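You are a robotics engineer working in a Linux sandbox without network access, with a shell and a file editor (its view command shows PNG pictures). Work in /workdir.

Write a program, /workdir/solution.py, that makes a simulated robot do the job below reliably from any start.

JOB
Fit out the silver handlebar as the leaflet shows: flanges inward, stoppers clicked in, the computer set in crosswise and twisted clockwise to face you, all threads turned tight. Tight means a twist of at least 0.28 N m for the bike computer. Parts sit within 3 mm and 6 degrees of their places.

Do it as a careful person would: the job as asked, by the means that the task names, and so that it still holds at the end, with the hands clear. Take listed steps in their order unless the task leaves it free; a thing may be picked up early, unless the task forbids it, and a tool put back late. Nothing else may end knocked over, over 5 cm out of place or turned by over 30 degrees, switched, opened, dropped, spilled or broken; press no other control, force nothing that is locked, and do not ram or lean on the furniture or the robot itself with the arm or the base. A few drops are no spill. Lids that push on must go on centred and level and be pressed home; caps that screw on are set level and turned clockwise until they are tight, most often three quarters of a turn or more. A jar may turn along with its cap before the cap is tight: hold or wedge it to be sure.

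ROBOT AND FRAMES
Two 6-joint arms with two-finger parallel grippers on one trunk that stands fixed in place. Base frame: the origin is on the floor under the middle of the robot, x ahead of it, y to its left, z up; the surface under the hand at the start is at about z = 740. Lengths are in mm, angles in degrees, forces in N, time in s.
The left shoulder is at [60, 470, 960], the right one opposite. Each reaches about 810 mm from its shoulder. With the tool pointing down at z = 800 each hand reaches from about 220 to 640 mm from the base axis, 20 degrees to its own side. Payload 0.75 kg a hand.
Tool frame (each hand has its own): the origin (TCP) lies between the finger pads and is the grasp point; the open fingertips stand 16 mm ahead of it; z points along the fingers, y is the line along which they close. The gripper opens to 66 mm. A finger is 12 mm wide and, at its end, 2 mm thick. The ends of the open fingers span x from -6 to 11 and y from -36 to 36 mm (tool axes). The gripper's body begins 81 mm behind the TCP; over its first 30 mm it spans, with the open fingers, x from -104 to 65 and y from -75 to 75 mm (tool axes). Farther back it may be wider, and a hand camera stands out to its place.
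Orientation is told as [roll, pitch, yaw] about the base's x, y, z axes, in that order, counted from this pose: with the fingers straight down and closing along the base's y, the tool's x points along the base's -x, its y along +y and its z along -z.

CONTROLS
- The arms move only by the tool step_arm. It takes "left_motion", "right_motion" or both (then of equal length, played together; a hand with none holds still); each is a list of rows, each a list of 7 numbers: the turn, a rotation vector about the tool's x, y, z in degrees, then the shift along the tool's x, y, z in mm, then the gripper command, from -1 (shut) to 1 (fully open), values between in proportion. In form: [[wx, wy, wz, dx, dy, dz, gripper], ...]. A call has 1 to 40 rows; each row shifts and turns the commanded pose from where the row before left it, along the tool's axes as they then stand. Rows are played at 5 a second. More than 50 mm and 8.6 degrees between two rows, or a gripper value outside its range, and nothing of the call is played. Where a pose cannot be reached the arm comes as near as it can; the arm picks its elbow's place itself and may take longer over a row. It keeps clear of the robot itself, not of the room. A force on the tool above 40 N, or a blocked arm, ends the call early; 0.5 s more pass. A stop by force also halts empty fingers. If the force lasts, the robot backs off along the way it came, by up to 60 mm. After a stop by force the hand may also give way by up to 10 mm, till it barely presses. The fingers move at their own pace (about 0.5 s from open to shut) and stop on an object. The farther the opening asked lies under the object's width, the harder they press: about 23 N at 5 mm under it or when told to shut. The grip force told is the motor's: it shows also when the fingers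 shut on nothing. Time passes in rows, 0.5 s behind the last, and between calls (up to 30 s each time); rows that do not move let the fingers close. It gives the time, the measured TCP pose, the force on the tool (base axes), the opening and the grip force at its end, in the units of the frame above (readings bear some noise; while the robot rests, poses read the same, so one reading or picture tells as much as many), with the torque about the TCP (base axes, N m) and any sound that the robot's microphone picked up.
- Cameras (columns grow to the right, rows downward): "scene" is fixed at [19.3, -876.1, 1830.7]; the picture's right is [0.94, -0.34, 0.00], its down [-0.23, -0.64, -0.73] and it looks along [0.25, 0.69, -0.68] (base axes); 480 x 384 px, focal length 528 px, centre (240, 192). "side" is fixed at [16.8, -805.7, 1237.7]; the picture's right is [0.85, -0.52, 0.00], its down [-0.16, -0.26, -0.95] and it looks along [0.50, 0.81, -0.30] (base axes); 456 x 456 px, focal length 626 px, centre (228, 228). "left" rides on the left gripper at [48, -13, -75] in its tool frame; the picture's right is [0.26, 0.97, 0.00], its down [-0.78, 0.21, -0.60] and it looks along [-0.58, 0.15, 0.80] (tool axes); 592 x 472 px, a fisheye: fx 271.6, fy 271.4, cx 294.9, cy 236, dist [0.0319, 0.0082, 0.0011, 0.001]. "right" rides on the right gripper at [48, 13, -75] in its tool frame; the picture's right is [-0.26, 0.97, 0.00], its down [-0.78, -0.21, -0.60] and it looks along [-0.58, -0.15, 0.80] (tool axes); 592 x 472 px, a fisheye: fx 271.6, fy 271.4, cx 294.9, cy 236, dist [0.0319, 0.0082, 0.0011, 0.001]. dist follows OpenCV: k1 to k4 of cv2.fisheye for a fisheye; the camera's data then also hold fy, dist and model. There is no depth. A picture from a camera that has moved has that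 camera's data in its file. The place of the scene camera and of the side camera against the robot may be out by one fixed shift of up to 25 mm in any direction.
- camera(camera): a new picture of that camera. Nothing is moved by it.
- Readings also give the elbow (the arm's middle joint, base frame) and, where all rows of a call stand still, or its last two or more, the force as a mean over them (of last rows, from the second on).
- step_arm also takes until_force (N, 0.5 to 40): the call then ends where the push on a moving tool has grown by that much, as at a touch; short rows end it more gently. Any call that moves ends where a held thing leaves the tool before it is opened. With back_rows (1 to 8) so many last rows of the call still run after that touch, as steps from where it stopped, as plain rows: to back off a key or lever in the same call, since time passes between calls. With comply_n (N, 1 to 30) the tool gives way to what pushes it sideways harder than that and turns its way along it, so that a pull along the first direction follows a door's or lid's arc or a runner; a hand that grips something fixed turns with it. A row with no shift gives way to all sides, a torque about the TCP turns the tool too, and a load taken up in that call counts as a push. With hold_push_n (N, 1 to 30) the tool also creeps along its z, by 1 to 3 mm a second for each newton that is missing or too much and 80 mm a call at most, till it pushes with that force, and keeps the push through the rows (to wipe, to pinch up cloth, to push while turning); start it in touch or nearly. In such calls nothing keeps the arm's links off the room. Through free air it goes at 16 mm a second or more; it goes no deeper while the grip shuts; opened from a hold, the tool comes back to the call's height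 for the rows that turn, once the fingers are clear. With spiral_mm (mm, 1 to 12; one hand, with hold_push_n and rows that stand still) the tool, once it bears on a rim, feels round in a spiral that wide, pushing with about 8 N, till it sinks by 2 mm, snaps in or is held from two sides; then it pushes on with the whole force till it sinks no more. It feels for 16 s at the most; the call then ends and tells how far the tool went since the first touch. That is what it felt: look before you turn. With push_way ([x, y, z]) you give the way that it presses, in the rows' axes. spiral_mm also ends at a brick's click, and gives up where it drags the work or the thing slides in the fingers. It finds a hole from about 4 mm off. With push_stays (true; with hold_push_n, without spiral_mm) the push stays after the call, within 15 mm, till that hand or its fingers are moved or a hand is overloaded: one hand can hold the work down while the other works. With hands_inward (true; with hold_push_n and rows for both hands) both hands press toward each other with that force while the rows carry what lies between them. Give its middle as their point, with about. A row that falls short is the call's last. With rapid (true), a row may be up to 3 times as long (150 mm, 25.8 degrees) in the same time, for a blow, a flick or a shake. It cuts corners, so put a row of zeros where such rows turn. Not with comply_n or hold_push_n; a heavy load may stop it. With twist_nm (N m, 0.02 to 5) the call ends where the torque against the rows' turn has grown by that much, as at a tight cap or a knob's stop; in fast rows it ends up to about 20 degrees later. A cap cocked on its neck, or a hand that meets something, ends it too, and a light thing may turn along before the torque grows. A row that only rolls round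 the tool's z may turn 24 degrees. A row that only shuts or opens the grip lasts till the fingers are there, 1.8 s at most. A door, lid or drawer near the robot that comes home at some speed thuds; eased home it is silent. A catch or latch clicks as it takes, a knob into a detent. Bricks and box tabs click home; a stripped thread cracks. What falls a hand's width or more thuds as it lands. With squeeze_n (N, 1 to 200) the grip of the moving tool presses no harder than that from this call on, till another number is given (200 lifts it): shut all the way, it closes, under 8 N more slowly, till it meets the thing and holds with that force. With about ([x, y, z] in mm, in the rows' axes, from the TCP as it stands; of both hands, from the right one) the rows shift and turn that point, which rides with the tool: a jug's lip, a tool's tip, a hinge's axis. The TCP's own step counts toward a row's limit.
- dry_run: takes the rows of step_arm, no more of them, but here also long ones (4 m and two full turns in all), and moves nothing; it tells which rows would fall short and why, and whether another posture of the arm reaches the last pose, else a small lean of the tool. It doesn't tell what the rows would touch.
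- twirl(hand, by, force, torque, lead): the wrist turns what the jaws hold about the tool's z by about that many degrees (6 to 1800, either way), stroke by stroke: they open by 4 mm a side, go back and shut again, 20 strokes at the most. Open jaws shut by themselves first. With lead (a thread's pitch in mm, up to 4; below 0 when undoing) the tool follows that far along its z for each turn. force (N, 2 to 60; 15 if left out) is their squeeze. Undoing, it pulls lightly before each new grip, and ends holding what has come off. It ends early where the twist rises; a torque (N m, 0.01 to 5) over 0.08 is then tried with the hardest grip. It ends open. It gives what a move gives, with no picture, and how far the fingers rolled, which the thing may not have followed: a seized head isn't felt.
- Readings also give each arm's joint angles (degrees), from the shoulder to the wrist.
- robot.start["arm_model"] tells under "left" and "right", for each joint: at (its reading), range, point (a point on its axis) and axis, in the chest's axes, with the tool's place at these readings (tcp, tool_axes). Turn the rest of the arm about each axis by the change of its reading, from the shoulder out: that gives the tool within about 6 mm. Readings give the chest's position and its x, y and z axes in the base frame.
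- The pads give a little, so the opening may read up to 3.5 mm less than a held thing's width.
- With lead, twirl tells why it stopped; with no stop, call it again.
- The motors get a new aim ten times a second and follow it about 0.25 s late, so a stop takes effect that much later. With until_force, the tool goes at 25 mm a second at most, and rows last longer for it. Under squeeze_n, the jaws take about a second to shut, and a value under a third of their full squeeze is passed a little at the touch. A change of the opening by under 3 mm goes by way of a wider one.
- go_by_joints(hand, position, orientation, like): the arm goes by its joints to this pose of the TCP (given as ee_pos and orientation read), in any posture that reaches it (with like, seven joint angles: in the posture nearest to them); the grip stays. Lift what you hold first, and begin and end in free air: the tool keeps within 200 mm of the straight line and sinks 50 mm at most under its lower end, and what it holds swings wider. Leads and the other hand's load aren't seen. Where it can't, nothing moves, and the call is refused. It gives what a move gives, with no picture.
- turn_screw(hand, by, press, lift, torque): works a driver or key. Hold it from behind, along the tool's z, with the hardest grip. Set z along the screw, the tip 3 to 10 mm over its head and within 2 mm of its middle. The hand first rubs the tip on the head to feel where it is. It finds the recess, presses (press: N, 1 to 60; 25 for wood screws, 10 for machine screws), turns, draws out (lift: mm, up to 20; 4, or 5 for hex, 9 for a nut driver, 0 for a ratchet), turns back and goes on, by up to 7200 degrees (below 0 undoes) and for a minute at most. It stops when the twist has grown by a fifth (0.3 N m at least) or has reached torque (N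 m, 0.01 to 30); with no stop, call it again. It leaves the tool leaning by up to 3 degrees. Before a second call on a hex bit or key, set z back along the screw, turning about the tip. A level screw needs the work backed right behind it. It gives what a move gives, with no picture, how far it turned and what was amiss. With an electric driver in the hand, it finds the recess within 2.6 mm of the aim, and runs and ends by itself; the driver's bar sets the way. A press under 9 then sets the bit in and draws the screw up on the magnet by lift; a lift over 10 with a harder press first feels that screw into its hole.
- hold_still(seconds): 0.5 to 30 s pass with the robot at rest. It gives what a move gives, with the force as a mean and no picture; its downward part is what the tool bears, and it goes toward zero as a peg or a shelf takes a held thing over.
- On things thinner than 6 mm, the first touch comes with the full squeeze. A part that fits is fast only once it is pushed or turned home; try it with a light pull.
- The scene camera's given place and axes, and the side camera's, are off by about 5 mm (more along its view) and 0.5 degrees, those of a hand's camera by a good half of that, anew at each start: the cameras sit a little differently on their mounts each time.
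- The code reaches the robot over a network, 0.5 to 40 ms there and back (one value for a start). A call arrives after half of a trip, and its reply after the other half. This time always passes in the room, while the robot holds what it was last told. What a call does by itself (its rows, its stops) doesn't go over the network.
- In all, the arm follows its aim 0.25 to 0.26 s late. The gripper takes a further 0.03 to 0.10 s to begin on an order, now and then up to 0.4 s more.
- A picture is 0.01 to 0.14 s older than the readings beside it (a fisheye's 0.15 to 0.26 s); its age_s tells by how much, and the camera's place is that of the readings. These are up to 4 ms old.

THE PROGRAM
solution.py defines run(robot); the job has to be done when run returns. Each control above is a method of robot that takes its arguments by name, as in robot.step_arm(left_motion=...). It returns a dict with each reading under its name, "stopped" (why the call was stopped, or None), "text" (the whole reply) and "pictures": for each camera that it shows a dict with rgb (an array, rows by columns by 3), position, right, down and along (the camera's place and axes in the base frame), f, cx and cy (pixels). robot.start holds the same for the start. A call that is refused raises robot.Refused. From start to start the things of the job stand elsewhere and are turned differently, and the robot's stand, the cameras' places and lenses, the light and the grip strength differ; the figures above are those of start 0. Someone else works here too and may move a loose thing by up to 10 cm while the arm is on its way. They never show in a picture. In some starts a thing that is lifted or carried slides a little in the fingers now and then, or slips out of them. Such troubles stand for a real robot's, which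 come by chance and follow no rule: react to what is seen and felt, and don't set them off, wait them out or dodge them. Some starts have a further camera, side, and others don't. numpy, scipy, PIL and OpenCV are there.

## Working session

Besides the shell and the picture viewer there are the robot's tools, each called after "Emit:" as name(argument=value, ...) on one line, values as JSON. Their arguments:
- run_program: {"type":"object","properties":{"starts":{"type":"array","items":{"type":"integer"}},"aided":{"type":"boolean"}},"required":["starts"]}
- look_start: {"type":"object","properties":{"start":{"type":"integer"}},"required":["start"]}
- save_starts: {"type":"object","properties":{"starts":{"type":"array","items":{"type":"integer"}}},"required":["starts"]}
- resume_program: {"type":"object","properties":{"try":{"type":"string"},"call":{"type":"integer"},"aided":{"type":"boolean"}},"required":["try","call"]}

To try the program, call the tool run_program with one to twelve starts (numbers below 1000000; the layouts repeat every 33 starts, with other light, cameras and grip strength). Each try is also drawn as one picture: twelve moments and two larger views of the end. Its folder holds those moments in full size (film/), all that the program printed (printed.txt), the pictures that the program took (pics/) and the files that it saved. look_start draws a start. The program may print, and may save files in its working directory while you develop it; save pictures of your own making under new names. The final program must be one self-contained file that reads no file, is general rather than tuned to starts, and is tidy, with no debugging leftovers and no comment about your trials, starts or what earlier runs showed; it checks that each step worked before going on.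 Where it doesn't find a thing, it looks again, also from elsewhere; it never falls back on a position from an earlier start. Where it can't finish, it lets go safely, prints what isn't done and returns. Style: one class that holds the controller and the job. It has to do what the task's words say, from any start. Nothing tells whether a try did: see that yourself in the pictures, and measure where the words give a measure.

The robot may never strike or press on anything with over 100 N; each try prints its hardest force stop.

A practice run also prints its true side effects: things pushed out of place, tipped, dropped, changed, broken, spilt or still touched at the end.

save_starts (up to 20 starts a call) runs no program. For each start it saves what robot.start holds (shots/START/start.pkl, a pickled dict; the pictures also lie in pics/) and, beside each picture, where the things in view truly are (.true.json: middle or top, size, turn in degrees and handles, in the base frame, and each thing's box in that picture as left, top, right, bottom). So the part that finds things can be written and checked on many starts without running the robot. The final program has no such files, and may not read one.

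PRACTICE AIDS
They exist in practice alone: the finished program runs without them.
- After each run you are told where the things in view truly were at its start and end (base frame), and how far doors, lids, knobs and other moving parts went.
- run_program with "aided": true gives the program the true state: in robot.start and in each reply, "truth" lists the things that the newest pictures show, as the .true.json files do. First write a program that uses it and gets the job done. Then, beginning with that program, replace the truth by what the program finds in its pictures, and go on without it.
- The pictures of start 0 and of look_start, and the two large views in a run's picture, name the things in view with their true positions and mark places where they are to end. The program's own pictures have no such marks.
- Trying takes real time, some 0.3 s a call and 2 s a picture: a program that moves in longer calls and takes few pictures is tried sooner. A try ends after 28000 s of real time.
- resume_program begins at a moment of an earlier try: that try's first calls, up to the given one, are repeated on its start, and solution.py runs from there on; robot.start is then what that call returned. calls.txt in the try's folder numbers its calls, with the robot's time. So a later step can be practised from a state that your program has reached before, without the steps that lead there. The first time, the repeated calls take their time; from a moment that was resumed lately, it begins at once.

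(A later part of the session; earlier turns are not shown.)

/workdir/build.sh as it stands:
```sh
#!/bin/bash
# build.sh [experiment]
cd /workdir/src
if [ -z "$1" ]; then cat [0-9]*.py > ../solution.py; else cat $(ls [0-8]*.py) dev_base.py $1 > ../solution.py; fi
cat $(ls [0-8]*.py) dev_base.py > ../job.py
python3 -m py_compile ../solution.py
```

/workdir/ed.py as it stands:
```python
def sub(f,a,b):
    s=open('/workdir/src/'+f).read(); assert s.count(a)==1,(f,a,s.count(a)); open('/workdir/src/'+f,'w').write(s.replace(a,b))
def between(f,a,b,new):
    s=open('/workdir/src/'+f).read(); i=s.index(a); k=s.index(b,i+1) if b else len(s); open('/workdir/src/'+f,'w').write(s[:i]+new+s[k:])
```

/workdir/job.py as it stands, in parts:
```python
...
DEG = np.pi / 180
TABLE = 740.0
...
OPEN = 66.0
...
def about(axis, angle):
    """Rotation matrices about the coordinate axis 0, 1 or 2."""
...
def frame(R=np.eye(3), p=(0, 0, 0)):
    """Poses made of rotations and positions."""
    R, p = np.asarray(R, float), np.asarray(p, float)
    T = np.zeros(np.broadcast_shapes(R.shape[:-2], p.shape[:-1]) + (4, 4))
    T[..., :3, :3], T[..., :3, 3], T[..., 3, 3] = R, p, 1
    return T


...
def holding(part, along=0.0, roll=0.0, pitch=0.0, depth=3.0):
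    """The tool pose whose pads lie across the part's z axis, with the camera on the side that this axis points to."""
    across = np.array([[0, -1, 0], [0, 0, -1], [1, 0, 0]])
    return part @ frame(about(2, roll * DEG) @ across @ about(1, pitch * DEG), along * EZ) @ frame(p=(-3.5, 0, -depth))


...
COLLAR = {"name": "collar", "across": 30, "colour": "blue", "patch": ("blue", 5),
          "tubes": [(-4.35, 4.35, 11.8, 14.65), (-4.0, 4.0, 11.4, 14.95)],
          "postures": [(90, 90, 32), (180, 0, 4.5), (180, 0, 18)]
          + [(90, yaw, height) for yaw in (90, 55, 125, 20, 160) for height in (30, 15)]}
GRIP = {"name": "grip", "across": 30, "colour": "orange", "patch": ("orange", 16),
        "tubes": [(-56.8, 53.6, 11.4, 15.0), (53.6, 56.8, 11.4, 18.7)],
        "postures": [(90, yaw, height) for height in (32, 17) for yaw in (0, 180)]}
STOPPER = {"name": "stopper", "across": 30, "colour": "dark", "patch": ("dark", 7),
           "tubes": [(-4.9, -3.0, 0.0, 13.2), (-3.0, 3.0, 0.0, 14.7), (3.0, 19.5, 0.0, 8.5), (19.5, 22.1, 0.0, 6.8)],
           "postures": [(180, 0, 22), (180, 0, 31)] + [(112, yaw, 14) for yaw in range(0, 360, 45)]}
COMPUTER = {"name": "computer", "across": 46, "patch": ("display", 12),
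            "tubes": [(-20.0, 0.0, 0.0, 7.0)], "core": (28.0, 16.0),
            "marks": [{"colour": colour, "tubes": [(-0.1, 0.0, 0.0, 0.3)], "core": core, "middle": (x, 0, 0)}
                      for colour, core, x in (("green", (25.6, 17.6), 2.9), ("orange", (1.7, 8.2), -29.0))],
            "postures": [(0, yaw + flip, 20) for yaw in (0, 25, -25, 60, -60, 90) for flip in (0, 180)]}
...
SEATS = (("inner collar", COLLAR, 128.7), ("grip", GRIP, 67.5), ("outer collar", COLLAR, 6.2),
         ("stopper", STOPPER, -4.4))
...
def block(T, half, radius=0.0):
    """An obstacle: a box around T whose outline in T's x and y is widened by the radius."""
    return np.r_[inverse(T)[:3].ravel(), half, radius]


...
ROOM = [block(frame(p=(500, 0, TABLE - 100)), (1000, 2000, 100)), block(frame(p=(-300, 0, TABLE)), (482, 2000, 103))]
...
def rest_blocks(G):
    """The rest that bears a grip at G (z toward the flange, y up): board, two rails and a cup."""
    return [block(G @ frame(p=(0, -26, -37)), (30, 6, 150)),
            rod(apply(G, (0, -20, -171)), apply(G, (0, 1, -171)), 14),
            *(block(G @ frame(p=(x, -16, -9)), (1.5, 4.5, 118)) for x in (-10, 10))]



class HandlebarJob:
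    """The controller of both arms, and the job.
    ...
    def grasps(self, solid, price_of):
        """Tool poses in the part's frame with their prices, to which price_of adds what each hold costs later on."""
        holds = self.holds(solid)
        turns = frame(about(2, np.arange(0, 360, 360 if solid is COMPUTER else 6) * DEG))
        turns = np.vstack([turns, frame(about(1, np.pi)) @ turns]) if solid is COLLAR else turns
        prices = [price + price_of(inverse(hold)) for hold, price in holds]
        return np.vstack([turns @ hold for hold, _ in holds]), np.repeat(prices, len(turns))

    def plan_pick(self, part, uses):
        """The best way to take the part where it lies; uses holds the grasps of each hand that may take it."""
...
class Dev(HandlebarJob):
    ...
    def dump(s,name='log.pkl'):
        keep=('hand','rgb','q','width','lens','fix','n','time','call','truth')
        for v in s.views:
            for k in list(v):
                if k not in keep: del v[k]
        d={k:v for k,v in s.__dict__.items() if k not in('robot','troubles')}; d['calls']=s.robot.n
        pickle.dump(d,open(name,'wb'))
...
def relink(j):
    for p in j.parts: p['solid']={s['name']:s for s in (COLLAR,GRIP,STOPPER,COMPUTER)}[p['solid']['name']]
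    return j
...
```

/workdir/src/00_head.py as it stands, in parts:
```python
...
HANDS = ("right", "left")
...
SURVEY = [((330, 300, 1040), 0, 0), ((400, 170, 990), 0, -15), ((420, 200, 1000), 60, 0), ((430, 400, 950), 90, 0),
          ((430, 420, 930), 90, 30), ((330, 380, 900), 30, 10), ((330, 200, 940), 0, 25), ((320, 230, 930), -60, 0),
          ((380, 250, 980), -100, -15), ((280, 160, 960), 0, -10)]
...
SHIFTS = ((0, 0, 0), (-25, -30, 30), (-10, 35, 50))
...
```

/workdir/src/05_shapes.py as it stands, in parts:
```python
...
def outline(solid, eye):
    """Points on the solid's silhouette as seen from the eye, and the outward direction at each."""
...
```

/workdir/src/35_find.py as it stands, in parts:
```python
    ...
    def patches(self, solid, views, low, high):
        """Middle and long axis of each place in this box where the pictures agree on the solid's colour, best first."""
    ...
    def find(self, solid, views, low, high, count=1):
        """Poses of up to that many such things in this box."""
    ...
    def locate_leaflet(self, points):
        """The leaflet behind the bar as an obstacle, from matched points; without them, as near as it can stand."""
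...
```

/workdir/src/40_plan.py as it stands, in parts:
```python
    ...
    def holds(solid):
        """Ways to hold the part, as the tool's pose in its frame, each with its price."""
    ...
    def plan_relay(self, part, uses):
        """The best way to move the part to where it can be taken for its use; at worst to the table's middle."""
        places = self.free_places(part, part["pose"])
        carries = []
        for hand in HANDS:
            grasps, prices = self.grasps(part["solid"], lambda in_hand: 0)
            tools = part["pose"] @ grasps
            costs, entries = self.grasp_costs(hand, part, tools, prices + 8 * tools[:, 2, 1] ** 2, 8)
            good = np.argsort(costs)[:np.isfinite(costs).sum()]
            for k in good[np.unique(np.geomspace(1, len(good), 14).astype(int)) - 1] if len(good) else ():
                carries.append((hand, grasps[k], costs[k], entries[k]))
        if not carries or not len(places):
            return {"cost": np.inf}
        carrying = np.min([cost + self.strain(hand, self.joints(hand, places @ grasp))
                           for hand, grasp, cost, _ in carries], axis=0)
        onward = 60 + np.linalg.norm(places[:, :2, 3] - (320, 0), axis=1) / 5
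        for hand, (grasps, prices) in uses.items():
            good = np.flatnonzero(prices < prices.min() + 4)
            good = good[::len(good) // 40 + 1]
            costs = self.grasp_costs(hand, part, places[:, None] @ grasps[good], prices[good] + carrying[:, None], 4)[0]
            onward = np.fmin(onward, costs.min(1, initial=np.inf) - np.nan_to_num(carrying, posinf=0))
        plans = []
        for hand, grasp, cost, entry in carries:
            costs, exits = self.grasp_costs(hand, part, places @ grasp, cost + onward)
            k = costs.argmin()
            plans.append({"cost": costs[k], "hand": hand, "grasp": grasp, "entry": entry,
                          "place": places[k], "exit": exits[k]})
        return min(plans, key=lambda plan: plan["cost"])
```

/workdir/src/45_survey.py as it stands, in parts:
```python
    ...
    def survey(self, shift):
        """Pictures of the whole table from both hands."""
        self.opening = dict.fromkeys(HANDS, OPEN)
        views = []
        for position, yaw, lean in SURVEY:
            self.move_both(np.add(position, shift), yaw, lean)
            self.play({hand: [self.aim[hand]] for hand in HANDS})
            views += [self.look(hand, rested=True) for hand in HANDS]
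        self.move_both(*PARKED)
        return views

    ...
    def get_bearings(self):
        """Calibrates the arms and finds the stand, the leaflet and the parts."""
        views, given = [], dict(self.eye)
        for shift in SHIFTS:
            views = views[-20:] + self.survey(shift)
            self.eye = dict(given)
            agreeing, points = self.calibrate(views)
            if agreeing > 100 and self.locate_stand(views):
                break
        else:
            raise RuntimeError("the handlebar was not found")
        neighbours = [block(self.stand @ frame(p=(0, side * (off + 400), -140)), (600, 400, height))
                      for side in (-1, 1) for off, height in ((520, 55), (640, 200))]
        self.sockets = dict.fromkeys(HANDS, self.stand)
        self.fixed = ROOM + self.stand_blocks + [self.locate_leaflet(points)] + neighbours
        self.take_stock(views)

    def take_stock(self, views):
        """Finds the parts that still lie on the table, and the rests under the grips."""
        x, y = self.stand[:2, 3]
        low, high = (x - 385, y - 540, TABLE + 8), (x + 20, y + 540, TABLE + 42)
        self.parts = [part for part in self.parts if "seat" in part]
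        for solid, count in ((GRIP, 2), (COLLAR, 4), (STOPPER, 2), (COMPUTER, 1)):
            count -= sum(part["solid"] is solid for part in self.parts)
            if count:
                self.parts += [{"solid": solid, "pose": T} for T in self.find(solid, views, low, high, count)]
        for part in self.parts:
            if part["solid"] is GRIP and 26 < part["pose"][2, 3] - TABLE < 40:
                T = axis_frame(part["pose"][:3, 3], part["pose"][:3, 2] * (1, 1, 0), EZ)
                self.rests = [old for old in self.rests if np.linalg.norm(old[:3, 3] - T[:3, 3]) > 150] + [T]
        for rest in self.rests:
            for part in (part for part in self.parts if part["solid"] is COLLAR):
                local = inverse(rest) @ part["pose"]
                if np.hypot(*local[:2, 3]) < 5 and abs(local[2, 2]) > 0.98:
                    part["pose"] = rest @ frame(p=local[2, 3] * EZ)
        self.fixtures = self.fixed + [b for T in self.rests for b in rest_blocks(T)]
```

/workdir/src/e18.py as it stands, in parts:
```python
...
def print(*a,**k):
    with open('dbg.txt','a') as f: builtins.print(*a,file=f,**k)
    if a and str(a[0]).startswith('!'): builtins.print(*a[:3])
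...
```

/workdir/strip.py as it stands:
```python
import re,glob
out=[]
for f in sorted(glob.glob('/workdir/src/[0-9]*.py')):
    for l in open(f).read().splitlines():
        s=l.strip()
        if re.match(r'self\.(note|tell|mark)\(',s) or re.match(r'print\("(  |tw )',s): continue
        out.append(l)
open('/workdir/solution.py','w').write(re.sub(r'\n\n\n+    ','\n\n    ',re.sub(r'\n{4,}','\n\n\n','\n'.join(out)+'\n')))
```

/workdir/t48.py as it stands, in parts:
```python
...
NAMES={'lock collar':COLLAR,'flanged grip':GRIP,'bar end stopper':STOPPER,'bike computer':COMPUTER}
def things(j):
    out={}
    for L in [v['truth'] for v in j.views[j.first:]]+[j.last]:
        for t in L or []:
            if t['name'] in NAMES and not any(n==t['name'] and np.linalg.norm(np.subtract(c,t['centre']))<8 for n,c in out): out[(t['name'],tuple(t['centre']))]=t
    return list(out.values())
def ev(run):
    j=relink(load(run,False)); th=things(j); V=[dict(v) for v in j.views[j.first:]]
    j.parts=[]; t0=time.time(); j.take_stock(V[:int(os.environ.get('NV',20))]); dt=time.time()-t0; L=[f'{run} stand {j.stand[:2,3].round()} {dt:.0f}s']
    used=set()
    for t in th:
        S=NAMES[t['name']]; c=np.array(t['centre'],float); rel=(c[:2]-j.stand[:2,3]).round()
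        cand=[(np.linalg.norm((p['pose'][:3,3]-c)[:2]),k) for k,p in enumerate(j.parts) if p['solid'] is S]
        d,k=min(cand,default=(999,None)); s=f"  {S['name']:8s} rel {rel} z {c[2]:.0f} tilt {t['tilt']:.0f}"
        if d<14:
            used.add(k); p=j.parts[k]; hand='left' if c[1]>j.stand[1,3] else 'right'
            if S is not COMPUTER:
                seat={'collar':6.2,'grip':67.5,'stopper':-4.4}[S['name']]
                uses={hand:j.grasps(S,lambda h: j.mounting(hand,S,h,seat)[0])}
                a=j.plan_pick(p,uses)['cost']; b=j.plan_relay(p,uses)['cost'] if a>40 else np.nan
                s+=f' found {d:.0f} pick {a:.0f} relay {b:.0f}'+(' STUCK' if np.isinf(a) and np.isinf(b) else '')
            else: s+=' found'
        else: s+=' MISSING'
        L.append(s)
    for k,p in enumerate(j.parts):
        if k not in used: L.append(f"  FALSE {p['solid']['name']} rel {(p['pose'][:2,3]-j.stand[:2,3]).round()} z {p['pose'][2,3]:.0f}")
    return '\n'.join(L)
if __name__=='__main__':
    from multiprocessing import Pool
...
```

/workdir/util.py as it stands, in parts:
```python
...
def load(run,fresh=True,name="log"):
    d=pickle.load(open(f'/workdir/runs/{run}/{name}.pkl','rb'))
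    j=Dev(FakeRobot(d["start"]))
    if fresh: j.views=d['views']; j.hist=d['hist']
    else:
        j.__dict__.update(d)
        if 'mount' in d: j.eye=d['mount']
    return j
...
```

```bash
cd /workdir && cat > t49.py <<'E'
from t48 import *
def ev2(run):
    j=relink(load(run,False)); th=things(j); V=[dict(v) for v in j.views[j.first:]]; L=[run]
    x,y=j.stand[:2,3]; low,high=(x-385,y-660,TABLE+8),(min(x+140,790),y+660,TABLE+42)
    for S in (GRIP,COLLAR,STOPPER,COMPUTER):
        j.notes=[]; n=sum(NAMES[t['name']] is S for t in th); t0=time.time(); j.find(S,V,low,high,n+3); s=f"  {S['name']} ({time.time()-t0:.0f}s):"
        for name,m,T,share in j.notes:
            if T is None: s+=' -'; continue
            d=min([np.linalg.norm((T[:3,3]-t['centre'])[:2]) for t in th if NAMES[t['name']] is S],default=999)
            s+=f" {'T' if d<14 else 'f'}{share:.2f}"+(f"{(T[:2,3]-(x,y)).round().astype(int).tolist()}" if d>=14 and share>.42 or d<14 and share<.7 else '')
        L.append(s)
    return '\n'.join(L)
if __name__=='__main__':
    from multiprocessing import Pool
    with Pool(2) as P: print('\n'.join(P.map(ev2,sys.argv[1:])))
E
grep -n "note" src/35_find.py; python3 t49.py 062_start1{1,2,3,4,5}
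```

```text
56:            self.note(solid, middle, best, share)
73:                    self.note(BAR_END, guess[:3, 3], *fits[hand])
062_start11
  grip (6s): T0.93 T0.64[-16, -346]
  collar (15s): T0.53[-151, 326] T1.00 T0.79 T0.89 f0.34 f0.01
  stopper (24s): T1.00 f0.36 f0.35 T0.59[-151, 464] f0.37 f0.26 f0.22 f0.19 f0.24 f0.29 f0.15
  computer (4s): T0.97
062_start12
  grip (8s): T0.83 T0.90 f0.03
  collar (11s): T0.53[-52, 293] T0.98 T0.89 T0.94 f0.27
  stopper (29s): T0.42[-55, -256] f0.31 f0.31 f0.27 f0.15 f0.22 f0.22 f0.22 f0.11 f0.20 f0.18
  computer (13s): T0.93 f0.12 f0.14 f0.19
062_start13
  grip (5s): T0.91 T0.91
  collar (13s): T0.46[-176, 347] T0.88 T0.97 T0.78 f0.30 -
  stopper (27s): f0.37 T0.91 T0.70 f0.50[-164, -613] f0.44[28, -660] f0.31 f0.25 f0.25 f0.19 f0.27 f0.24
  computer (14s): T0.98 f0.09 f0.15 f0.10
062_start14
  grip (5s): T0.94 T0.75
  collar (11s): T0.51[-151, 264] T0.98 T0.99 f0.27
  stopper (29s): T0.60[-233, 253] T0.65[-206, -432] f0.31 f0.32 f0.29 f0.37 f0.28 f0.18 f0.27 f0.25 f0.26
  computer (14s): T0.99 f0.17 f0.11 f0.20
062_start15
  grip (6s): T0.97 T0.98 f0.05
  collar (7s): T0.98 T0.91 T0.97 f0.33
  stopper (24s): f0.45[-169, -601] f0.39 T0.83 T1.00 f0.38 f0.16 f0.23 f0.30 f0.22 f0.29 f0.25
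  computer (12s): T0.99 f0.14 f0.13 f0.10
```

```bash
cd /workdir && cat > t50.py <<'E'
from t48 import *
import job
j=relink(load('062_start14',False)); j.rests=[]; j.fixtures=j.fixed
old=HandlebarJob.holds
def more(solid):
    if solid is GRIP: ways=[(a,p,d) for a in (-45,-25,0,18,32,45) for p in (-45,-20,0,20,40,50) for d in (3,7,10,12.5)]
    elif solid is COLLAR: ways=[(a,p,d) for a in (-1,) for p in (-45,-20,0,12,28,38,45,52,60,70,80) for d in (3,5,7,10,12.5)]
    else: return old(solid)+[(holding(np.eye(4),a,0,p,d),5) for a in (0,-3) for p in (-45,-33,20,38,52,70) for d in (3,7,10,12.5)]
    return [(holding(np.eye(4),a,0,p,d),0) for a,p,d in ways]
def cell(a):
    S,tilt,yaw,h,x,y=a; S={'c':COLLAR,'g':GRIP,'s':STOPPER}[S]
    part={'solid':S,'pose':frame(about(2,yaw*DEG)@about(1,tilt*DEG),(j.stand[0,3]+x,j.stand[1,3]+y,TABLE+h))}; j.parts=[part]; r=[]
    for f in (old,more):
        j.holds=f; r.append(np.isfinite(j.plan_pick(part,{'left':j.grasps(S,lambda h:0)})['cost']))
        if r[-1]: break
    return '#' if r[0] else '+' if r[-1] else '.'
from multiprocessing import Pool
xs=range(-170,31,20)
with Pool(2) as P:
    for S,tilt,yaw,h in (('c',180,0,4.5),('c',90,90,15),('c',90,30,15),('g',92,90,17),('g',92,30,17),('s',112,0,14),('s',112,110,14),('s',180,0,22)):
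        print(S,tilt,yaw,*[f"y{y}:"+''.join(P.map(cell,[(S,tilt,yaw,h,x,y) for x in xs])) for y in (180,260,330,400)],flush=True)
E
timeout 560 python3 t50.py
```

```text
c 180 0 y180:#####+..... y260:#####...+.. y330:########### y400:###########
c 90 90 y180:####....... y260:###......## y330:########### y400:###########
c 90 30 y180:######..... y260:#####...... y330:########### y400:###########
g 92 90 y180:#####+..... y260:####+..++++ y330:####++##### y400:###########
g 92 30 y180:#######+... y260:######+#.## y330:########### y400:###########
s 112 0 y180:#####+..... y260:####+...... y330:####+.++... y400:###########
s 112 110 y180:###........ y260:##+....+... y330:####++##### y400:###########
s 180 0 y180:#######.... y260:##########. y330:########### y400:###########
```

```bash
cd /workdir && grep -n "def find" -A24 src/35_find.py && grep -n "PARKED = " -B5 -A4 src/00_head.py && grep -n "^SEATS" -B2 -A3 src/05_shapes.py && grep -n "def holds" -A22 src/40_plan.py && grep -n "self.fixed\|survey(" src/[0-9]*.py && cat src/full.py
```

```text
41:    def find(self, solid, views, low, high, count=1):
42-        """Poses of up to that many such things in this box."""
43-        found = []
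44-        for middle, long in self.patches(solid, views, low, high)[:count + 6]:
45-            if any(np.linalg.norm(middle - T[:3, 3]) < 20 for T, _ in found):
46-                continue
47-            near = self.best_views(middle, views)
48-            best, share = None, 0.0
49-            for tilt, yaw, height in solid["postures"]:
50-                guess = frame(about(2, long + yaw * DEG) @ about(1, tilt * DEG), (*middle[:2], TABLE + height))
51-                T, met = self.fit(solid, guess, near, (6, 6, 6, 2, 2, 20), reaches=ROUGH)
52-                if met > share:
53-                    best, share = T, met
54-                if share > 0.85 and (solid not in (GRIP, COMPUTER) or yaw > 90):
55-                    break
56-            self.note(solid, middle, best, share)
57-            if share > 0.5:
58-                found.append((best, share))
59-            if sum(share > 0.75 for _, share in found) == count:
60-                break
61-        return [T for T, _ in sorted(found, key=lambda entry: -entry[1])[:count]]
62-
63-    def locate_stand(self, views):
64-        """Finds the computer mount and both ends of the bar; tells whether it did."""
65-        for mount in self.find(MOUNT, views, (450, -300, TABLE + 122), (800, 300, TABLE + 160), 2):
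25-
26-# Poses of the left hand, which the right one mirrors: position, yaw and lean.
27-SURVEY = [((330, 300, 1040), 0, 0), ((400, 170, 990), 0, -15), ((420, 200, 1000), 60, 0), ((430, 400, 950), 90, 0),
28-          ((430, 420, 930), 90, 30), ((330, 380, 900), 30, 10), ((330, 200, 940), 0, 25), ((320, 230, 930), -60, 0),
29-          ((380, 250, 980), -100, -15), ((280, 160, 960), 0, -10)]
30:PARKED = ((300, 490, 1040), 0, 0)
31-
32-# A repeated survey is shifted by these, to see the table from elsewhere.
33-SHIFTS = ((0, 0, 0), (-25, -30, 30), (-10, 35, 50))
34-
23-
24-# What goes on each end of the bar, in order, and how far in from the end it is seated.
25:SEATS = (("inner collar", COLLAR, 128.7), ("grip", GRIP, 67.5), ("outer collar", COLLAR, 6.2),
26-         ("stopper", STOPPER, -4.4))
27-
28-# Stages of starting a part on the bar: its tilt, its front's place (aside, up, in), the push in and the push down.
164:    def holds(solid):
165-        """Ways to hold the part, as the tool's pose in its frame, each with its price."""
166-        if solid is COMPUTER:
167-            return [(clasping(flip, lean, along, roll, 6 - 0.4 * abs(roll)),
168-                     (along / 20) ** 2 + abs(roll) / 2 + max(lean - 40, 0) / 5)
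169-                    for flip in (0, 180) for lean in (-45, -38, -30, -20, 0, 20, 28, 36, 43, 49)
170-                    for along in (-24, -12, 0, 12, 24) for roll in (0, -10, 10)]
171-        if solid is GRIP:
172-            ways = [(along, pitch, depth, ((along - 30) / 28) ** 2 + (pitch / 25) ** 2 + (depth - 3) / 4)
173-                    for along in (-25, 0, 18, 32) for pitch in (-20, 0, 20, 40) for depth in (3, 7, 10, 12.5)
174-                    if along < 32 or pitch >= 0]
175-        elif solid is COLLAR:
176-            ways = [(-1, pitch, depth, ((pitch - 10) / 25) ** 2 + ((depth - 3) / 4) ** 2)
177-                    for pitch in (-45, -20, 0, 12, 28, 45, 60, 70) for depth in (3, 5, 7, 10, 12.5)]
178-        else:
179-            ways = [(along, pitch, depth, ((pitch - 45) / 25) ** 2 + abs(depth - 7) / 4 + price)
180-                    for pitch in (-20, 0, 12, 28, 45, 60) for depth in (3, 7, 10)
181-                    for along, price in ((max(flush(pitch, depth), -6), 0), (0, 6))]
182-        return [(holding(np.eye(4), along, 0, pitch, depth), price) for along, pitch, depth, price in ways]
183-
184-    def grasps(self, solid, price_of):
185-        """Tool poses in the part's frame with their prices, to which price_of adds what each hold costs later on."""
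186-        holds = self.holds(solid)
src/10_arm.py:27:        self.fixed, self.fixtures, self.rests = ROOM, ROOM, []
src/45_survey.py:10:    def survey(self, shift):
src/45_survey.py:35:            views = views[-20:] + self.survey(shift)
src/45_survey.py:45:        self.fixed = ROOM + self.stand_blocks + [self.locate_leaflet(points)] + neighbours
src/45_survey.py:66:        self.fixtures = self.fixed + [b for T in self.rests for b in rest_blocks(T)]
src/70_job.py:33:                    self.take_stock(self.survey(SHIFTS[attempt % len(SHIFTS)]))
import builtins, traceback, sys
def print(*a,**k):
    with open('dbg.txt','a') as f:
        builtins.print(*a,file=f,**k)
        if sys.exc_info()[0] not in (None,RuntimeError): traceback.print_exc(file=f)
    if a and str(a[0]).startswith(('Trouble','Giving','Not done','!')): builtins.print(*a)
def run(robot):
    j=Dev(robot)
    try: j.run()
    except Exception as e: print('! CRASH',repr(e)[:150],traceback.extract_tb(e.__traceback__)[-1].name)
    finally: j.dump()
```

```bash
cd /workdir && cat > /tmp/e.py <<'E'
from ed import *
sub('00_head.py','''PARKED = ((300, 490, 1040), 0, 0)
''','''OUTSKIRTS = [((450, 380, 990), 0, 30), ((470, 500, 980), 10, 30), ((430, 540, 1000), 45, 15)]
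PARKED = ((300, 490, 1040), 0, 0)
''')
sub('05_shapes.py','''# What goes on each end of the bar''','''# The parts, and how many there are of each.
STOCK = ((GRIP, 2), (COLLAR, 4), (STOPPER, 2), (COMPUTER, 1))

# What goes on each end of the bar''')
sub('35_find.py','''    def find(self, solid, views, low, high, count=1):
        """Poses of up to that many such things in this box."""
        found = []
        for middle, long in self.patches(solid, views, low, high)[:count + 6]:
            if any(np.linalg.norm(middle - T[:3, 3]) < 20 for T, _ in found):
''','''    def find(self, solid, views, low, high, count, known=(), least=0.5):
        """Poses of up to that many such things in this box, beside the known ones, that show this share of outline."""
        found = []
        for middle, long in self.patches(solid, views, low, high)[:count + len(known) + 6]:
            if any(np.linalg.norm(middle - T[:3, 3]) < 20 for T in [*known, *(T for T, _ in found)]):
''')
sub('35_find.py','''            if share > 0.5:
                found.append((best, share))
''','''            if share > least and all(np.linalg.norm((best - T)[:3, 3]) > 8 for T in known):
                found.append((best, share))
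''')
sub('45_survey.py','''    def survey(self, shift):
        """Pictures of the whole table from both hands."""
''','''    def survey(self, poses, shift=(0, 0, 0)):
        """Pictures of the table from both hands."""
''')
sub('45_survey.py','in SURVEY:','in poses:')
sub('45_survey.py','self.survey(shift)','self.survey(SURVEY, shift)')
sub('70_job.py','self.survey(SHIFTS[','self.survey(SURVEY, SHIFTS[')
between('45_survey.py','        neighbours = [block','        for part in self.parts:\n            if part["solid"] is GRIP','''        self.sockets = dict.fromkeys(HANDS, self.stand)
        self.fixed = ROOM + self.stand_blocks + [self.locate_leaflet(points)]
        self.take_stock(views)

    def search(self, views, margin, least):
        """Adds the missing parts that lie at the workplace or within this margin; tells whether all are there now."""
        x, y = self.stand[:2, 3]
        low, high = (x - 385, y - 540 - margin, TABLE + 8), (x + 20 + margin, y + 540 + margin, TABLE + 42)
        for solid, count in STOCK:
            own = [part for part in self.parts if part["solid"] is solid]
            if len(own) < count:
                lying = [part["pose"] for part in own if "seat" not in part]
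                found = self.find(solid, views, low, high, count - len(own), lying, least)
                self.parts += [{"solid": solid, "pose": T} for T in found]
        return len(self.parts) == sum(count for _, count in STOCK)

    def neighbours(self, side):
        """The low and the tall things of the next workplace as obstacles, with room left for a part that lies there."""
        edge = max([520] + [side * (part["pose"] - self.stand)[1, 3] + 45 for part in self.parts])
        return [block(self.stand @ frame(p=(0, side * (off + 400), -140)), (600, 400, height))
                for off, height in ((edge, 55), (640, 200))]

    def take_stock(self, views):
        """Finds the parts that still lie on the table, farther out too if one is missing, and the grips' rests."""
        self.parts = [part for part in self.parts if "seat" in part]
        if not self.search(views, 0, 0.5):
            self.search(views + self.survey(OUTSKIRTS), 120, 0.6)
''')
sub('45_survey.py','''        self.fixtures = self.fixed + [b for T in self.rests for b in rest_blocks(T)]''','''        rests = [b for T in self.rests for b in rest_blocks(T)]
        self.fixtures = self.fixed + self.neighbours(-1) + self.neighbours(1) + rests''')
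sub('40_plan.py','''    def holds(solid):
        """Ways to hold the part, as the tool's pose in its frame, each with its price."""
''','''    def holds(solid, anyhow):
        """Ways to hold the part, as the tool's pose in its frame with a price; anyhow adds some that only carry it."""
''')
sub('40_plan.py','''        return [(holding(np.eye(4), along, 0, pitch, depth), price) for along''','''        if anyhow:
            ways += [(along, pitch, depth, 30) for along in ((-45, 0, 45) if solid is GRIP else (-1,))
                     for pitch in (-45, -33, 20, 38, 52) for depth in (3, 7, 10, 12.5)]
        return [(holding(np.eye(4), along, 0, pitch, depth), price) for along''')
sub('40_plan.py','def grasps(self, solid, price_of):','def grasps(self, solid, price_of, anyhow=False):')
sub('40_plan.py','holds = self.holds(solid)','holds = self.holds(solid, anyhow)')
sub('40_plan.py','self.grasps(part["solid"], lambda in_hand: 0)','self.grasps(part["solid"], lambda in_hand: 0, anyhow=True)')
E
PYTHONPATH=.:$PYTHONPATH python3 /tmp/e.py && python3 strip.py && python3 lint.py | head -8 && ./build.sh full.py && python3 - <<'E'
import re
s=open('/workdir/t48.py').read()
s=s.replace("j.parts=[]; t0=time.time(); j.take_stock(V[:int(os.environ.get('NV',20))])","j.fixed=j.fixed[:-4]; j.survey=lambda *a: V[20:]; j.parts=[]; t0=time.time(); j.take_stock(V[:20])").replace('Pool(5)','Pool(2)')
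open('/workdir/t48.py','w').write(s)
E
python3 t48.py 062_start1{1,2,3,4,5} | grep -E "stand|MISSING|STUCK|FALSE|relay [0-9]|-519|579"
```

```text
unused top ['run']
classes ['HandlebarJob']
unused members ['__init__']
undefined members set()
plan_relay unused {'_', 'in_hand'}
swivel unused {'in_hand'}
no doc ['unit', 'inverse', 'apply', 'shifted', 'run', '__init__']
long []
062_start11 stand [ 673. -112.] 29s
062_start12 stand [673. -64.] 37s
  collar   rel [-55. 290.] z 755 tilt 90 found 5 pick inf relay inf STUCK
  collar   rel [-301. -519.] z 755 tilt 90 found 3 pick 1 relay nan
  grip     rel [ -83. -229.] z 757 tilt 92 found 3 pick inf relay inf STUCK
  stopper  rel [-644.  244.] z 58 tilt 68 MISSING
  stopper  rel [ -62. -258.] z 754 tilt 57 MISSING
062_start13 stand [ 567. -116.] 33s
  collar   rel [-174.  349.] z 755 tilt 57 MISSING
  collar   rel [-186. -322.] z 744 tilt 0 found 2 pick inf relay inf STUCK
  collar   rel [-191. -364.] z 744 tilt 180 found 2 pick 51 relay 115
062_start14 stand [616.  38.] 26s
  collar   rel [-11. 945.] z 755 tilt 90 MISSING
  grip     rel [-178.  579.] z 757 tilt 92 found 8 pick 3 relay nan
062_start15 stand [571. -19.] 14s
  collar   rel [-119.  342.] z 744 tilt 180 found 7 pick inf relay 133
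  collar   rel [-2. -6.] z 755 tilt 90 found 6 pick inf relay inf STUCK
  collar   rel [-531. -732.] z 15 tilt 90 MISSING
  stopper  rel [ -70. -160.] z 752 tilt 68 found 7 pick inf relay inf STUCK
```

```bash
cd /workdir && cat > src/e19.py <<'E'
import builtins, traceback, sys
def print(*a,**k):
    with open('dbg.txt','a') as f:
        builtins.print(*a,file=f,**k)
        if sys.exc_info()[0] not in (None,RuntimeError): traceback.print_exc(file=f)
    if a and str(a[0]).startswith(('Trouble','Giving','Not done','!')): builtins.print(*a)
STATE={}
class Dropper(Dev):
    def fit_part(s,hand,solid,seat):
        STATE['step']=(hand,seat); return super().fit_part(hand,solid,seat)
    def line_up(s,hand,*a):
        if STATE['step'] in STATE['plan']:
            STATE['plan'].remove(STATE['step']); STATE['arm']=True; print('! drop',*STATE['step'])
        return super().line_up(hand,*a)
def run(robot):
    j=Dropper(robot); rng=np.random.default_rng(int(abs(robot.start['left_ee_pos'][0])*1000)); plain=robot.step_arm
    steps=[(h,s[2]) for h in HANDS for s in SEATS]; STATE.clear(); STATE['plan']=[steps[k] for k in rng.choice(8,3,replace=False)]
    def step_arm(**k):
        j.robot.n+=1
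        if STATE.pop('arm',0):
            rows=k[STATE['step'][0]+'_motion']; at=int(rng.uniform(.1,.75)*len(rows))
            for r in rows[at:at+3]: r[6]=2*38/OPEN-1
        return plain(**k)
    j.robot.step_arm=step_arm
    try: j.run()
    except Exception as e: print('! CRASH',repr(e)[:150],traceback.extract_tb(e.__traceback__)[-1].name)
    finally: j.dump()
E
./build.sh e19.py
```

```text
(no output)
```

Emit:
run_program(starts=[16,17,18,20,24], aided=true)

```text
start 16: the program ran to its end; ended at 982 s after 659 calls; force stops 0; side effects: none; picture: runs/063_start16/film.png
truly, at the start (base frame, mm): lock collar middle [380.0, 305.0, 772.0], turned -178.0 degrees; lock collar middle [390.0, 117.0, 772.0], turned 3.0 degrees; flanged grip middle [385.0, 211.0, 772.0], turned -1.0 degrees; lock collar middle [493.0, -219.0, 772.0], turned 172.0 degrees; lock collar middle [472.0, -406.0, 772.0], turned -7.0 degrees; flanged grip middle [482.0, -313.0, 772.0], turned -11.0 degrees; bar end stopper middle [476.0, 107.0, 753.0], turned -128.0 degrees; bar end stopper middle [331.0, -358.0, 753.0], turned 38.0 degrees; bike computer middle [298.0, 126.0, 750.0], turned 171.0 degrees; left grip rest middle [387.0, 174.0, 756.0], turned -87.0 degrees; right grip rest middle [478.0, -350.0, 756.0], turned -96.0 degrees
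truly, at the end (base frame, mm): lock collar middle [527.0, 166.0, 865.0], turned 6.0 degrees; lock collar middle [514.0, 288.0, 865.0], turned 5.0 degrees; flanged grip middle [521.0, 227.0, 865.0], turned 6.0 degrees; lock collar middle [527.0, -296.0, 865.0], turned -6.0 degrees; lock collar middle [514.0, -418.0, 865.0], turned 174.0 degrees; flanged grip middle [521.0, -357.0, 865.0], turned -6.0 degrees; bar end stopper middle [514.0, 289.0, 865.0], turned 6.0 degrees; bar end stopper middle [514.0, -419.0, 865.0], turned 174.0 degrees; bike computer middle [618.0, -65.0, 887.0], turned -91.0 degrees; cassette lockring middle [348.0, 622.0, 765.0], turned -90.0 degrees; finned pad middle [450.0, -611.0, 771.0], turned -90.0 degrees; finned pad middle [450.0, -663.0, 771.0], turned -90.0 degrees; eleven tooth sprocket middle [348.0, 707.0, 766.0], turned -90.0 degrees; sprocket spacer middle [500.0, 606.0, 767.0], turned -90.0 degrees; pad board middle [450.0, -635.0, 752.0], turned -90.0 degrees; right grip rest middle [480.0, -350.0, 756.0], turned -97.0 degrees
! drop right 128.7
Trouble: the collar slipped out of the right hand.
! drop right 67.5
Trouble: the grip slipped out of the right hand.
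! drop right -4.4
Trouble: the stopper slipped out of the right hand.
Trouble: the computer is not where it was.

start 17: the program ran to its end; ended at 1077 s after 769 calls; force stops 0; side effects: none; picture: runs/063_start17/film.png
truly, at the start (base frame, mm): lock collar middle [365.0, 382.0, 772.0], turned 169.0 degrees; lock collar middle [333.0, 197.0, 772.0], turned -10.0 degrees; flanged grip middle [349.0, 289.0, 772.0], turned -14.0 degrees; lock collar middle [428.0, -164.0, 772.0], turned 153.0 degrees; lock collar middle [346.0, -333.0, 772.0], turned -26.0 degrees; flanged grip middle [387.0, -249.0, 772.0], turned -31.0 degrees; bar end stopper middle [253.0, 73.0, 753.0], turned 95.0 degrees; bar end stopper middle [448.0, -88.0, 753.0], turned 100.0 degrees; bike computer middle [295.0, -24.0, 750.0], turned -8.0 degrees; right grip rest middle [371.0, -282.0, 756.0], turned -116.0 degrees; left grip rest middle [342.0, 252.0, 756.0], turned -100.0 degrees; handlebar leaflet middle [624.0, 37.0, 873.0], turned -82.0 degrees
truly, at the end (base frame, mm): lock collar middle [765.0, 152.0, 755.0], turned 93.0 degrees; lock collar middle [477.0, 216.0, 865.0], turned 6.0 degrees; flanged grip middle [471.0, 277.0, 865.0], turned -174.0 degrees; lock collar middle [477.0, -246.0, 865.0], turned 174.0 degrees; flanged grip middle [471.0, -307.0, 865.0], turned 174.0 degrees; bar end stopper middle [253.0, 73.0, 753.0], turned 95.0 degrees; bar end stopper middle [464.0, -369.0, 865.0], turned -6.0 degrees; bike computer middle [568.0, -15.0, 887.0], turned -90.0 degrees; finned pad middle [400.0, -561.0, 771.0], turned -90.0 degrees; finned pad middle [400.0, -613.0, 771.0], turned -90.0 degrees; pad board middle [400.0, -585.0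, 752.0], turned -90.0 degrees; cassette lockring middle [298.0, 672.0, 765.0], turned -90.0 degrees; sprocket spacer middle [380.0, 692.0, 767.0], turned -90.0 degrees; sprocket spacer middle [450.0, 656.0, 767.0], turned -90.0 degrees; right grip rest middle [370.0, -282.0, 756.0], turned -116.0 degrees; left grip rest middle [342.0, 252.0, 756.0], turned -100.0 degrees
! drop right 6.2
Trouble: the collar slipped out of the right hand.
! drop left 128.7
Trouble: the collar slipped out of the left hand.
Trouble: no collar was found.
Trouble: no collar was found.
Trouble: no collar was found.
Trouble: no collar was found.
Trouble: no collar was found.
Not done: the left outer collar, the left stopper.

start 18: the program ran to its end; ended at 1012 s after 768 calls; force stops 0; side effects: none; picture: runs/063_start18/film.png
truly, at the start (base frame, mm): lock collar middle [386.0, 298.0, 772.0], turned -179.0 degrees; lock collar middle [393.0, 110.0, 772.0], turned 2.0 degrees; flanged grip middle [389.0, 204.0, 772.0], turned -2.0 degrees; lock collar middle [450.0, -158.0, 772.0], turned 179.0 degrees; lock collar middle [450.0, -346.0, 772.0], turned 0.0 degrees; flanged grip middle [450.0, -253.0, 772.0], turned -4.0 degrees; bar end stopper middle [525.0, 287.0, 753.0], turned 56.0 degrees; bar end stopper middle [513.0, -377.0, 753.0], turned -136.0 degrees; bike computer middle [370.0, -257.0, 750.0], turned 160.0 degrees; left grip rest middle [391.0, 167.0, 756.0], turned -88.0 degrees; right grip rest middle [450.0, -290.0, 756.0], turned -90.0 degrees
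truly, at the end (base frame, mm): lock collar middle [577.0, 166.0, 865.0], turned 6.0 degrees; lock collar middle [393.0, 111.0, 772.0], turned 2.0 degrees; flanged grip middle [571.0, -357.0, 865.0], turned -6.0 degrees; lock collar middle [577.0, -296.0, 865.0], turned -6.0 degrees; lock collar middle [564.0, -418.0, 865.0], turned -6.0 degrees; flanged grip middle [694.0, -596.0, 798.0], turned 57.0 degrees; bar end stopper middle [525.0, 287.0, 753.0], turned 56.0 degrees; bar end stopper middle [564.0, -419.0, 865.0], turned 174.0 degrees; bike computer middle [668.0, -65.0, 887.0], turned -90.0 degrees; cassette lockring middle [398.0, 622.0, 765.0], turned -90.0 degrees; finned pad middle [500.0, -611.0, 771.0], turned -90.0 degrees; sprocket spacer middle [480.0, 642.0, 767.0], turned -90.0 degrees; eleven tooth sprocket middle [398.0, 707.0, 766.0], turned -90.0 degrees; finned pad middle [500.0, -663.0, 771.0], turned -90.0 degrees; pad board middle [500.0, -635.0, 752.0], turned -90.0 degrees; right grip rest middle [450.0, -290.0, 756.0], turned -90.0 degrees
! drop right 67.5
Trouble: the grip slipped out of the right hand.
! drop right -4.4
Trouble: the stopper slipped out of the right hand.
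Trouble: no grip was found.
Trouble: no grip was found.
Trouble: no grip was found.
Trouble: no grip was found.
Trouble: no grip was found.
Not done: the left grip, the left outer collar, the left stopper.

start 20: the program ran to its end; ended at 970 s after 698 calls; force stops 0; side effects: none; picture: runs/063_start20/film.png
truly, at the start (base frame, mm): lock collar middle [386.0, 225.0, 772.0], turned 168.0 degrees; lock collar middle [350.0, 40.0, 772.0], turned -11.0 degrees; flanged grip middle [368.0, 132.0, 772.0], turned -15.0 degrees; lock collar middle [400.0, -108.0, 772.0], turned 179.0 degrees; lock collar middle [400.0, -296.0, 772.0], turned 0.0 degrees; flanged grip middle [400.0, -203.0, 772.0], turned -4.0 degrees; bar end stopper middle [486.0, 179.0, 753.0], turned 133.0 degrees; bar end stopper middle [472.0, -195.0, 753.0], turned 146.0 degrees; bike computer middle [315.0, -217.0, 750.0], turned -107.0 degrees; left grip rest middle [361.0, 96.0, 756.0], turned -101.0 degrees; right grip rest middle [400.0, -240.0, 756.0], turned -90.0 degrees
truly, at the end (base frame, mm): lock collar middle [527.0, 216.0, 865.0], turned 6.0 degrees; flanged grip middle [521.0, 277.0, 865.0], turned -174.0 degrees; lock collar middle [527.0, -246.0, 865.0], turned -6.0 degrees; lock collar middle [514.0, -368.0, 865.0], turned -6.0 degrees; flanged grip middle [521.0, -307.0, 865.0], turned 174.0 degrees; bar end stopper middle [486.0, 179.0, 753.0], turned 133.0 degrees; bar end stopper middle [514.0, -369.0, 865.0], turned -6.0 degrees; bike computer middle [618.0, -15.0, 887.0], turned -90.0 degrees; finned pad middle [450.0, -561.0, 771.0], turned -90.0 degrees; finned pad middle [450.0, -613.0, 771.0], turned -90.0 degrees; cassette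 lockring middle [348.0, 672.0, 765.0], turned -90.0 degrees; pad board middle [450.0, -585.0, 752.0], turned -90.0 degrees; sprocket spacer middle [430.0, 692.0, 767.0], turned -90.0 degrees; sprocket spacer middle [500.0, 656.0, 767.0], turned -90.0 degrees; eleven tooth sprocket middle [348.0, 757.0, 766.0], turned -90.0 degrees; right grip rest middle [400.0, -240.0, 756.0], turned -90.0 degrees
! drop right 6.2
Trouble: the collar slipped out of the right hand.
! drop left 6.2
Trouble: the collar slipped out of the left hand.
Trouble: no collar was found.
Trouble: no collar was found.
Trouble: no collar was found.
Trouble: no collar was found.
Not done: the left outer collar, the left stopper.

start 24: the program ran to its end; ended at 1410 s after 1018 calls; force stops 0; side effects: none; picture: runs/063_start24/film.png
truly, at the start (base frame, mm): lock collar middle [400.0, 299.0, 772.0], turned -168.0 degrees; lock collar middle [444.0, 116.0, 772.0], turned 14.0 degrees; flanged grip middle [422.0, 207.0, 772.0], turned 9.0 degrees; lock collar middle [320.0, -224.0, 772.0], turned -178.0 degrees; lock collar middle [332.0, -412.0, 772.0], turned 4.0 degrees; flanged grip middle [326.0, -319.0, 772.0], turned -1.0 degrees; bar end stopper middle [281.0, 14.0, 753.0], turned 60.0 degrees; bar end stopper middle [445.0, -217.0, 753.0], turned 95.0 degrees; bike computer middle [322.0, -132.0, 750.0], turned 100.0 degrees; left grip rest middle [430.0, 171.0, 756.0], turned -76.0 degrees; right grip rest middle [328.0, -355.0, 756.0], turned -86.0 degrees; handlebar leaflet middle [630.0, -193.0, 873.0], turned -96.0 degrees
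truly, at the end (base frame, mm): lock collar middle [477.0, 116.0, 865.0], turned 6.0 degrees; lock collar middle [-154.0, 67.0, 50.0], turned -130.0 degrees; flanged grip middle [471.0, 177.0, 865.0], turned -174.0 degrees; lock collar middle [477.0, -346.0, 865.0], turned -6.0 degrees; lock collar middle [464.0, -468.0, 865.0], turned 174.0 degrees; flanged grip middle [471.0, -407.0, 865.0], turned 174.0 degrees; bar end stopper middle [281.0, 14.0, 753.0], turned 60.0 degrees; bar end stopper middle [464.0, -469.0, 865.0], turned -6.0 degrees; bike computer middle [568.0, -115.0, 887.0], turned -102.0 degrees; cassette lockring middle [298.0, 572.0, 765.0], turned -90.0 degrees; sprocket spacer middle [380.0, 592.0, 767.0], turned -90.0 degrees; eleven tooth sprocket middle [298.0, 657.0, 766.0], turned -90.0 degrees; sprocket spacer middle [450.0, 556.0, 767.0], turned -90.0 degrees; right grip rest middle [328.0, -356.0, 756.0], turned -86.0 degrees; finned pad middle [400.0, -661.0, 771.0], turned -90.0 degrees; sprocket spacer middle [380.0, 664.0, 767.0], turned -90.0 degrees
! drop right 6.2
Trouble: the collar slipped out of the right hand.
! drop left 67.5
Trouble: the grip slipped out of the left hand.
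! drop left 6.2
Trouble: the collar slipped out of the left hand.
Trouble: no collar was found.
Trouble: no collar was found.
Trouble: no collar was found.
Trouble: no collar was found.
Trouble: the computer is not tight.
Trouble: the computer is not tight.
Trouble: the computer is not tight.
Trouble: the computer is not tight.
Trouble: the computer is not tight.
Not done: the left outer collar, the left stopper, the computer.
```

```bash
cd /workdir && grep -n "" runs/063_start24/dbg.txt | tail -n 75 | cut -c1-170
```

```text
67:  hold collar 1.00 [ 0.26  0.41 -0.99] 1
68:  pre #279 [ 0.1  -0.34  0.7  -0.09  0.04  0.16] F [1.7, -2.3, -1.2] w 29.2
69:   tip [-0.25  0.58 10.08] [-0.49  0.15] 1.00 False
70:  stroke -88.6 #283 [ 0.56  0.57 -0.1   0.25 -0.05 -0.24] F [-3.8, 3.2, 2.5] w 29.2
71:  stroke -59.2 #284 [-0.39  0.42  0.04  0.06 -0.07 -0.15] F [-2.8, 3.5, 1.2] w 29.2
72:  stroke -29.6 #285 [ 0.39  1.02 -0.15 -0.03 -0.02 -0.08] F [-3.2, 4.1, 2.2] w 29.2
73:  stroke -0.6 #286 [-0.18  0.11  0.14 -0.2  -0.06  0.26] F [-4.2, 4.6, 1.7] w 29.2
74:  gap 4.9 0.9386227 False
75:  stroke 0.0 #297 [-0.24  0.81 -0.2   0.26  0.1   0.32] F [-6.6, 7.1, 3.7] w 28.6
76:  press -0.7 #298 [-0.09 -0.2  -0.04  0.16  0.06 -0.16] F [-1.4, 8.6, -5.7] w 28.4
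77:  gap 1.1 0.82739645 False
78:Fitted the left inner collar.
79:MARK step5 call 303 t 435.7
80:  refit grip 0.80 0.83
81:  refit grip 0.79 0.80
82:  at #311 [ 0.4  -0.29  0.29 -0.12 -0.01 -0.03] F [-0.3, -0.2, -1.2] w 45.7
83:! drop left 67.5
84:Trouble: the grip slipped out of the left hand.
85:  refit grip 0.95 0.95
86:  refit grip 0.93 0.91
87:  at #365 [-0.49  0.43 -0.04  0.1   0.43  0.03] F [-1.3, 0.8, 2.2] w 45.7
88:  hold grip 0.77 [ 0.55  0.36 -0.98] 1
89:  pre #379 [-0.45 -0.55  0.17 -0.05  0.12 -0.04] F [-1.1, 0.1, -1.2] w 29.3
90:   tip [-0.16  2.86  9.03] [-0.44  2.53] 0.85 False
91:  stroke -99.3 #383 [0.09 2.76 0.26 0.45 0.27 0.01] F [-7.1, 5.6, 0.1] w 29.3
92:  stroke -86.0 #384 [-0.06  1.11  0.09  0.12  0.37  0.26] F [-4.6, 3.1, -0.9] w 29.3
93:  stroke -71.1 #385 [ 0.04  1.67 -0.25  0.45  0.35  0.34] F [-4.7, 4.6, -0.5] w 29.3
94:  stroke -56.8 #386 [-0.39  3.2  -0.11  0.36  0.51  0.06] F [-5.9, 4.1, -1.2] w 29.3
95:  stroke -30.1 #387 [-0.16  1.77 -0.08  0.15  0.3   0.18] F [-6.6, 5.4, -0.8] w 29.3
96:  stroke -1.8 #388 [ 0.08  2.58 -0.11  0.36  0.3   0.15] F [-7.8, 7.4, -0.9] w 29.3
97:  stroke 0.0 #389 [-0.14  0.56  0.18  0.09  0.22 -0.11] F [-6.9, 5.2, -0.9] w 29.3
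98:  press -0.6 #390 [-0.19 -0.01  0.1  -0.    0.1   0.11] F [-2.7, 7.8, -9.6] w 29.3
99:  gap 0.1 0.87209755 False
100:Fitted the left grip.
101:MARK step6 call 395 t 571.9
102:  refit collar 1.00 1.00
103:  refit collar 0.96 0.95
104:  at #403 [ 0.83 -0.11  0.24 -0.39  0.06  0.65] F [-0.9, 2.7, 2.2] w 46.6
105:! drop left 6.2
106:Trouble: the collar slipped out of the left hand.
107:Trouble: no collar was found.
108:Trouble: no collar was found.
109:Trouble: no collar was found.
110:Trouble: no collar was found.
111:  socket right [ 569.05 -119.94  881.81] 0.93040293
112:  refit computer 1.00 1.00
113:  refit computer 1.00 1.00
114:  at #692 [-0.18 -0.51  0.61 -0.18 -0.11  0.11] F [0.7, 0.8, 1.4] w 61.6
115:  hold computer 0.99 [0.06 0.11 0.25] 0
116:  socket right [ 569.02 -119.95  881.85] 0.6699516
117:  over 18 #700 [ 0.25 -0.77  0.95 -0.15  0.15 -0.19] F [-6.1, -6.1, -1.7] w 45.3
118:  hold computer 0.99 [ 0.    0.01 -0.  ] 0
119:  over 18 #709 [-0.97 -0.25 -1.63 -0.04  0.04  0.15] F [8.6, 7.0, 0.1] w 45.3
120:  hold computer 0.98 [-0. -0. -0.] 0
121:  read 89.8 [ 0.15 -0.05 -0.04] [ 0.22 -0.14] 1.0 ([568.0, -115.0, 888.0], 0.0, 0)
122:  pinch #724 [-0.37 -0.25 -0.66  0.04  0.15 -0.01] F [-4.3, -1.5, -0.6] w 65.8
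123:tw 9.0:0.10 tw 6.0:0.15 tw 4.7:0.18 tw 2.8:0.21 tw 1.6:0.19 tw 0.5:0.25 tw -0.7:0.27 tw -2.7:0.25 tw -4.3:0.30 tw -5.5:0.27 tw -7.1:0.33 tw -8.3:0.30 tw -9.9:0.34 tw 
124:Trouble: the computer is not tight.
125:  read -11.4 [-0.19 -0.4  -0.58] [0.26 0.61] 1.0 ([568.0, -115.0, 887.0], -101.0, 0)
126:  pinch #805 [-0.17  0.9  -0.25  0.02 -0.17  0.15] F [-1.4, 0.1, 0.3] w 65.8
127:tw -11.1:-0.35 tw -12.2:0.37   read -12.5 [ 0.06 -0.22 -0.69] [0.23 0.56] 1.0 ([568.0, -115.0, 887.0], -102.0, 0)
128:Trouble: the computer is not tight.
129:  read -12.5 [-0.1  -0.18 -0.49] [0.18 0.56] 1.0 ([568.0, -115.0, 887.0], -102.0, 0)
130:  pinch #873 [ 0.64 -0.41  0.4  -0.39 -0.26 -0.02] F [-2.4, -0.2, 1.4] w 65.8
131:tw -12.5:0.10   read -12.3 [-0.19 -0.17 -0.5 ] [0.26 0.55] 1.0 ([568.0, -115.0, 887.0], -102.0, 0)
132:Trouble: the computer is not tight.
133:  read -12.2 [-0.41 -0.34 -0.69] [0.37 0.62] 1.0 ([568.0, -115.0, 887.0], -102.0, 0)
134:  pinch #942 [ 0.58  0.44 -0.06  0.24 -0.22  0.02] F [2.4, 1.1, -0.5] w 66.0
135:tw -12.3:0.00   read -12.3 [-0.2  -0.38 -0.59] [0.21 0.52] 1.0 ([568.0, -115.0, 887.0], -102.0, 0)
136:Trouble: the computer is not tight.
137:  read -12.3 [-0.21 -0.08 -0.46] [0.23 0.59] 1.0 ([568.0, -115.0, 887.0], -102.0, 0)
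138:  pinch #1010 [-0.74  0.9   0.06  0.25  0.2  -0.21] F [6.0, 6.4, -0.9] w 65.8
139:tw -12.5:0.13   read -12.3 [-0.28 -0.26 -0.7 ] [0.2  0.64] 1.0 ([568.0, -115.0, 887.0], -102.0, 0)
140:Trouble: the computer is not tight.
141:Not done: the left outer collar, the left stopper, the computer.
```

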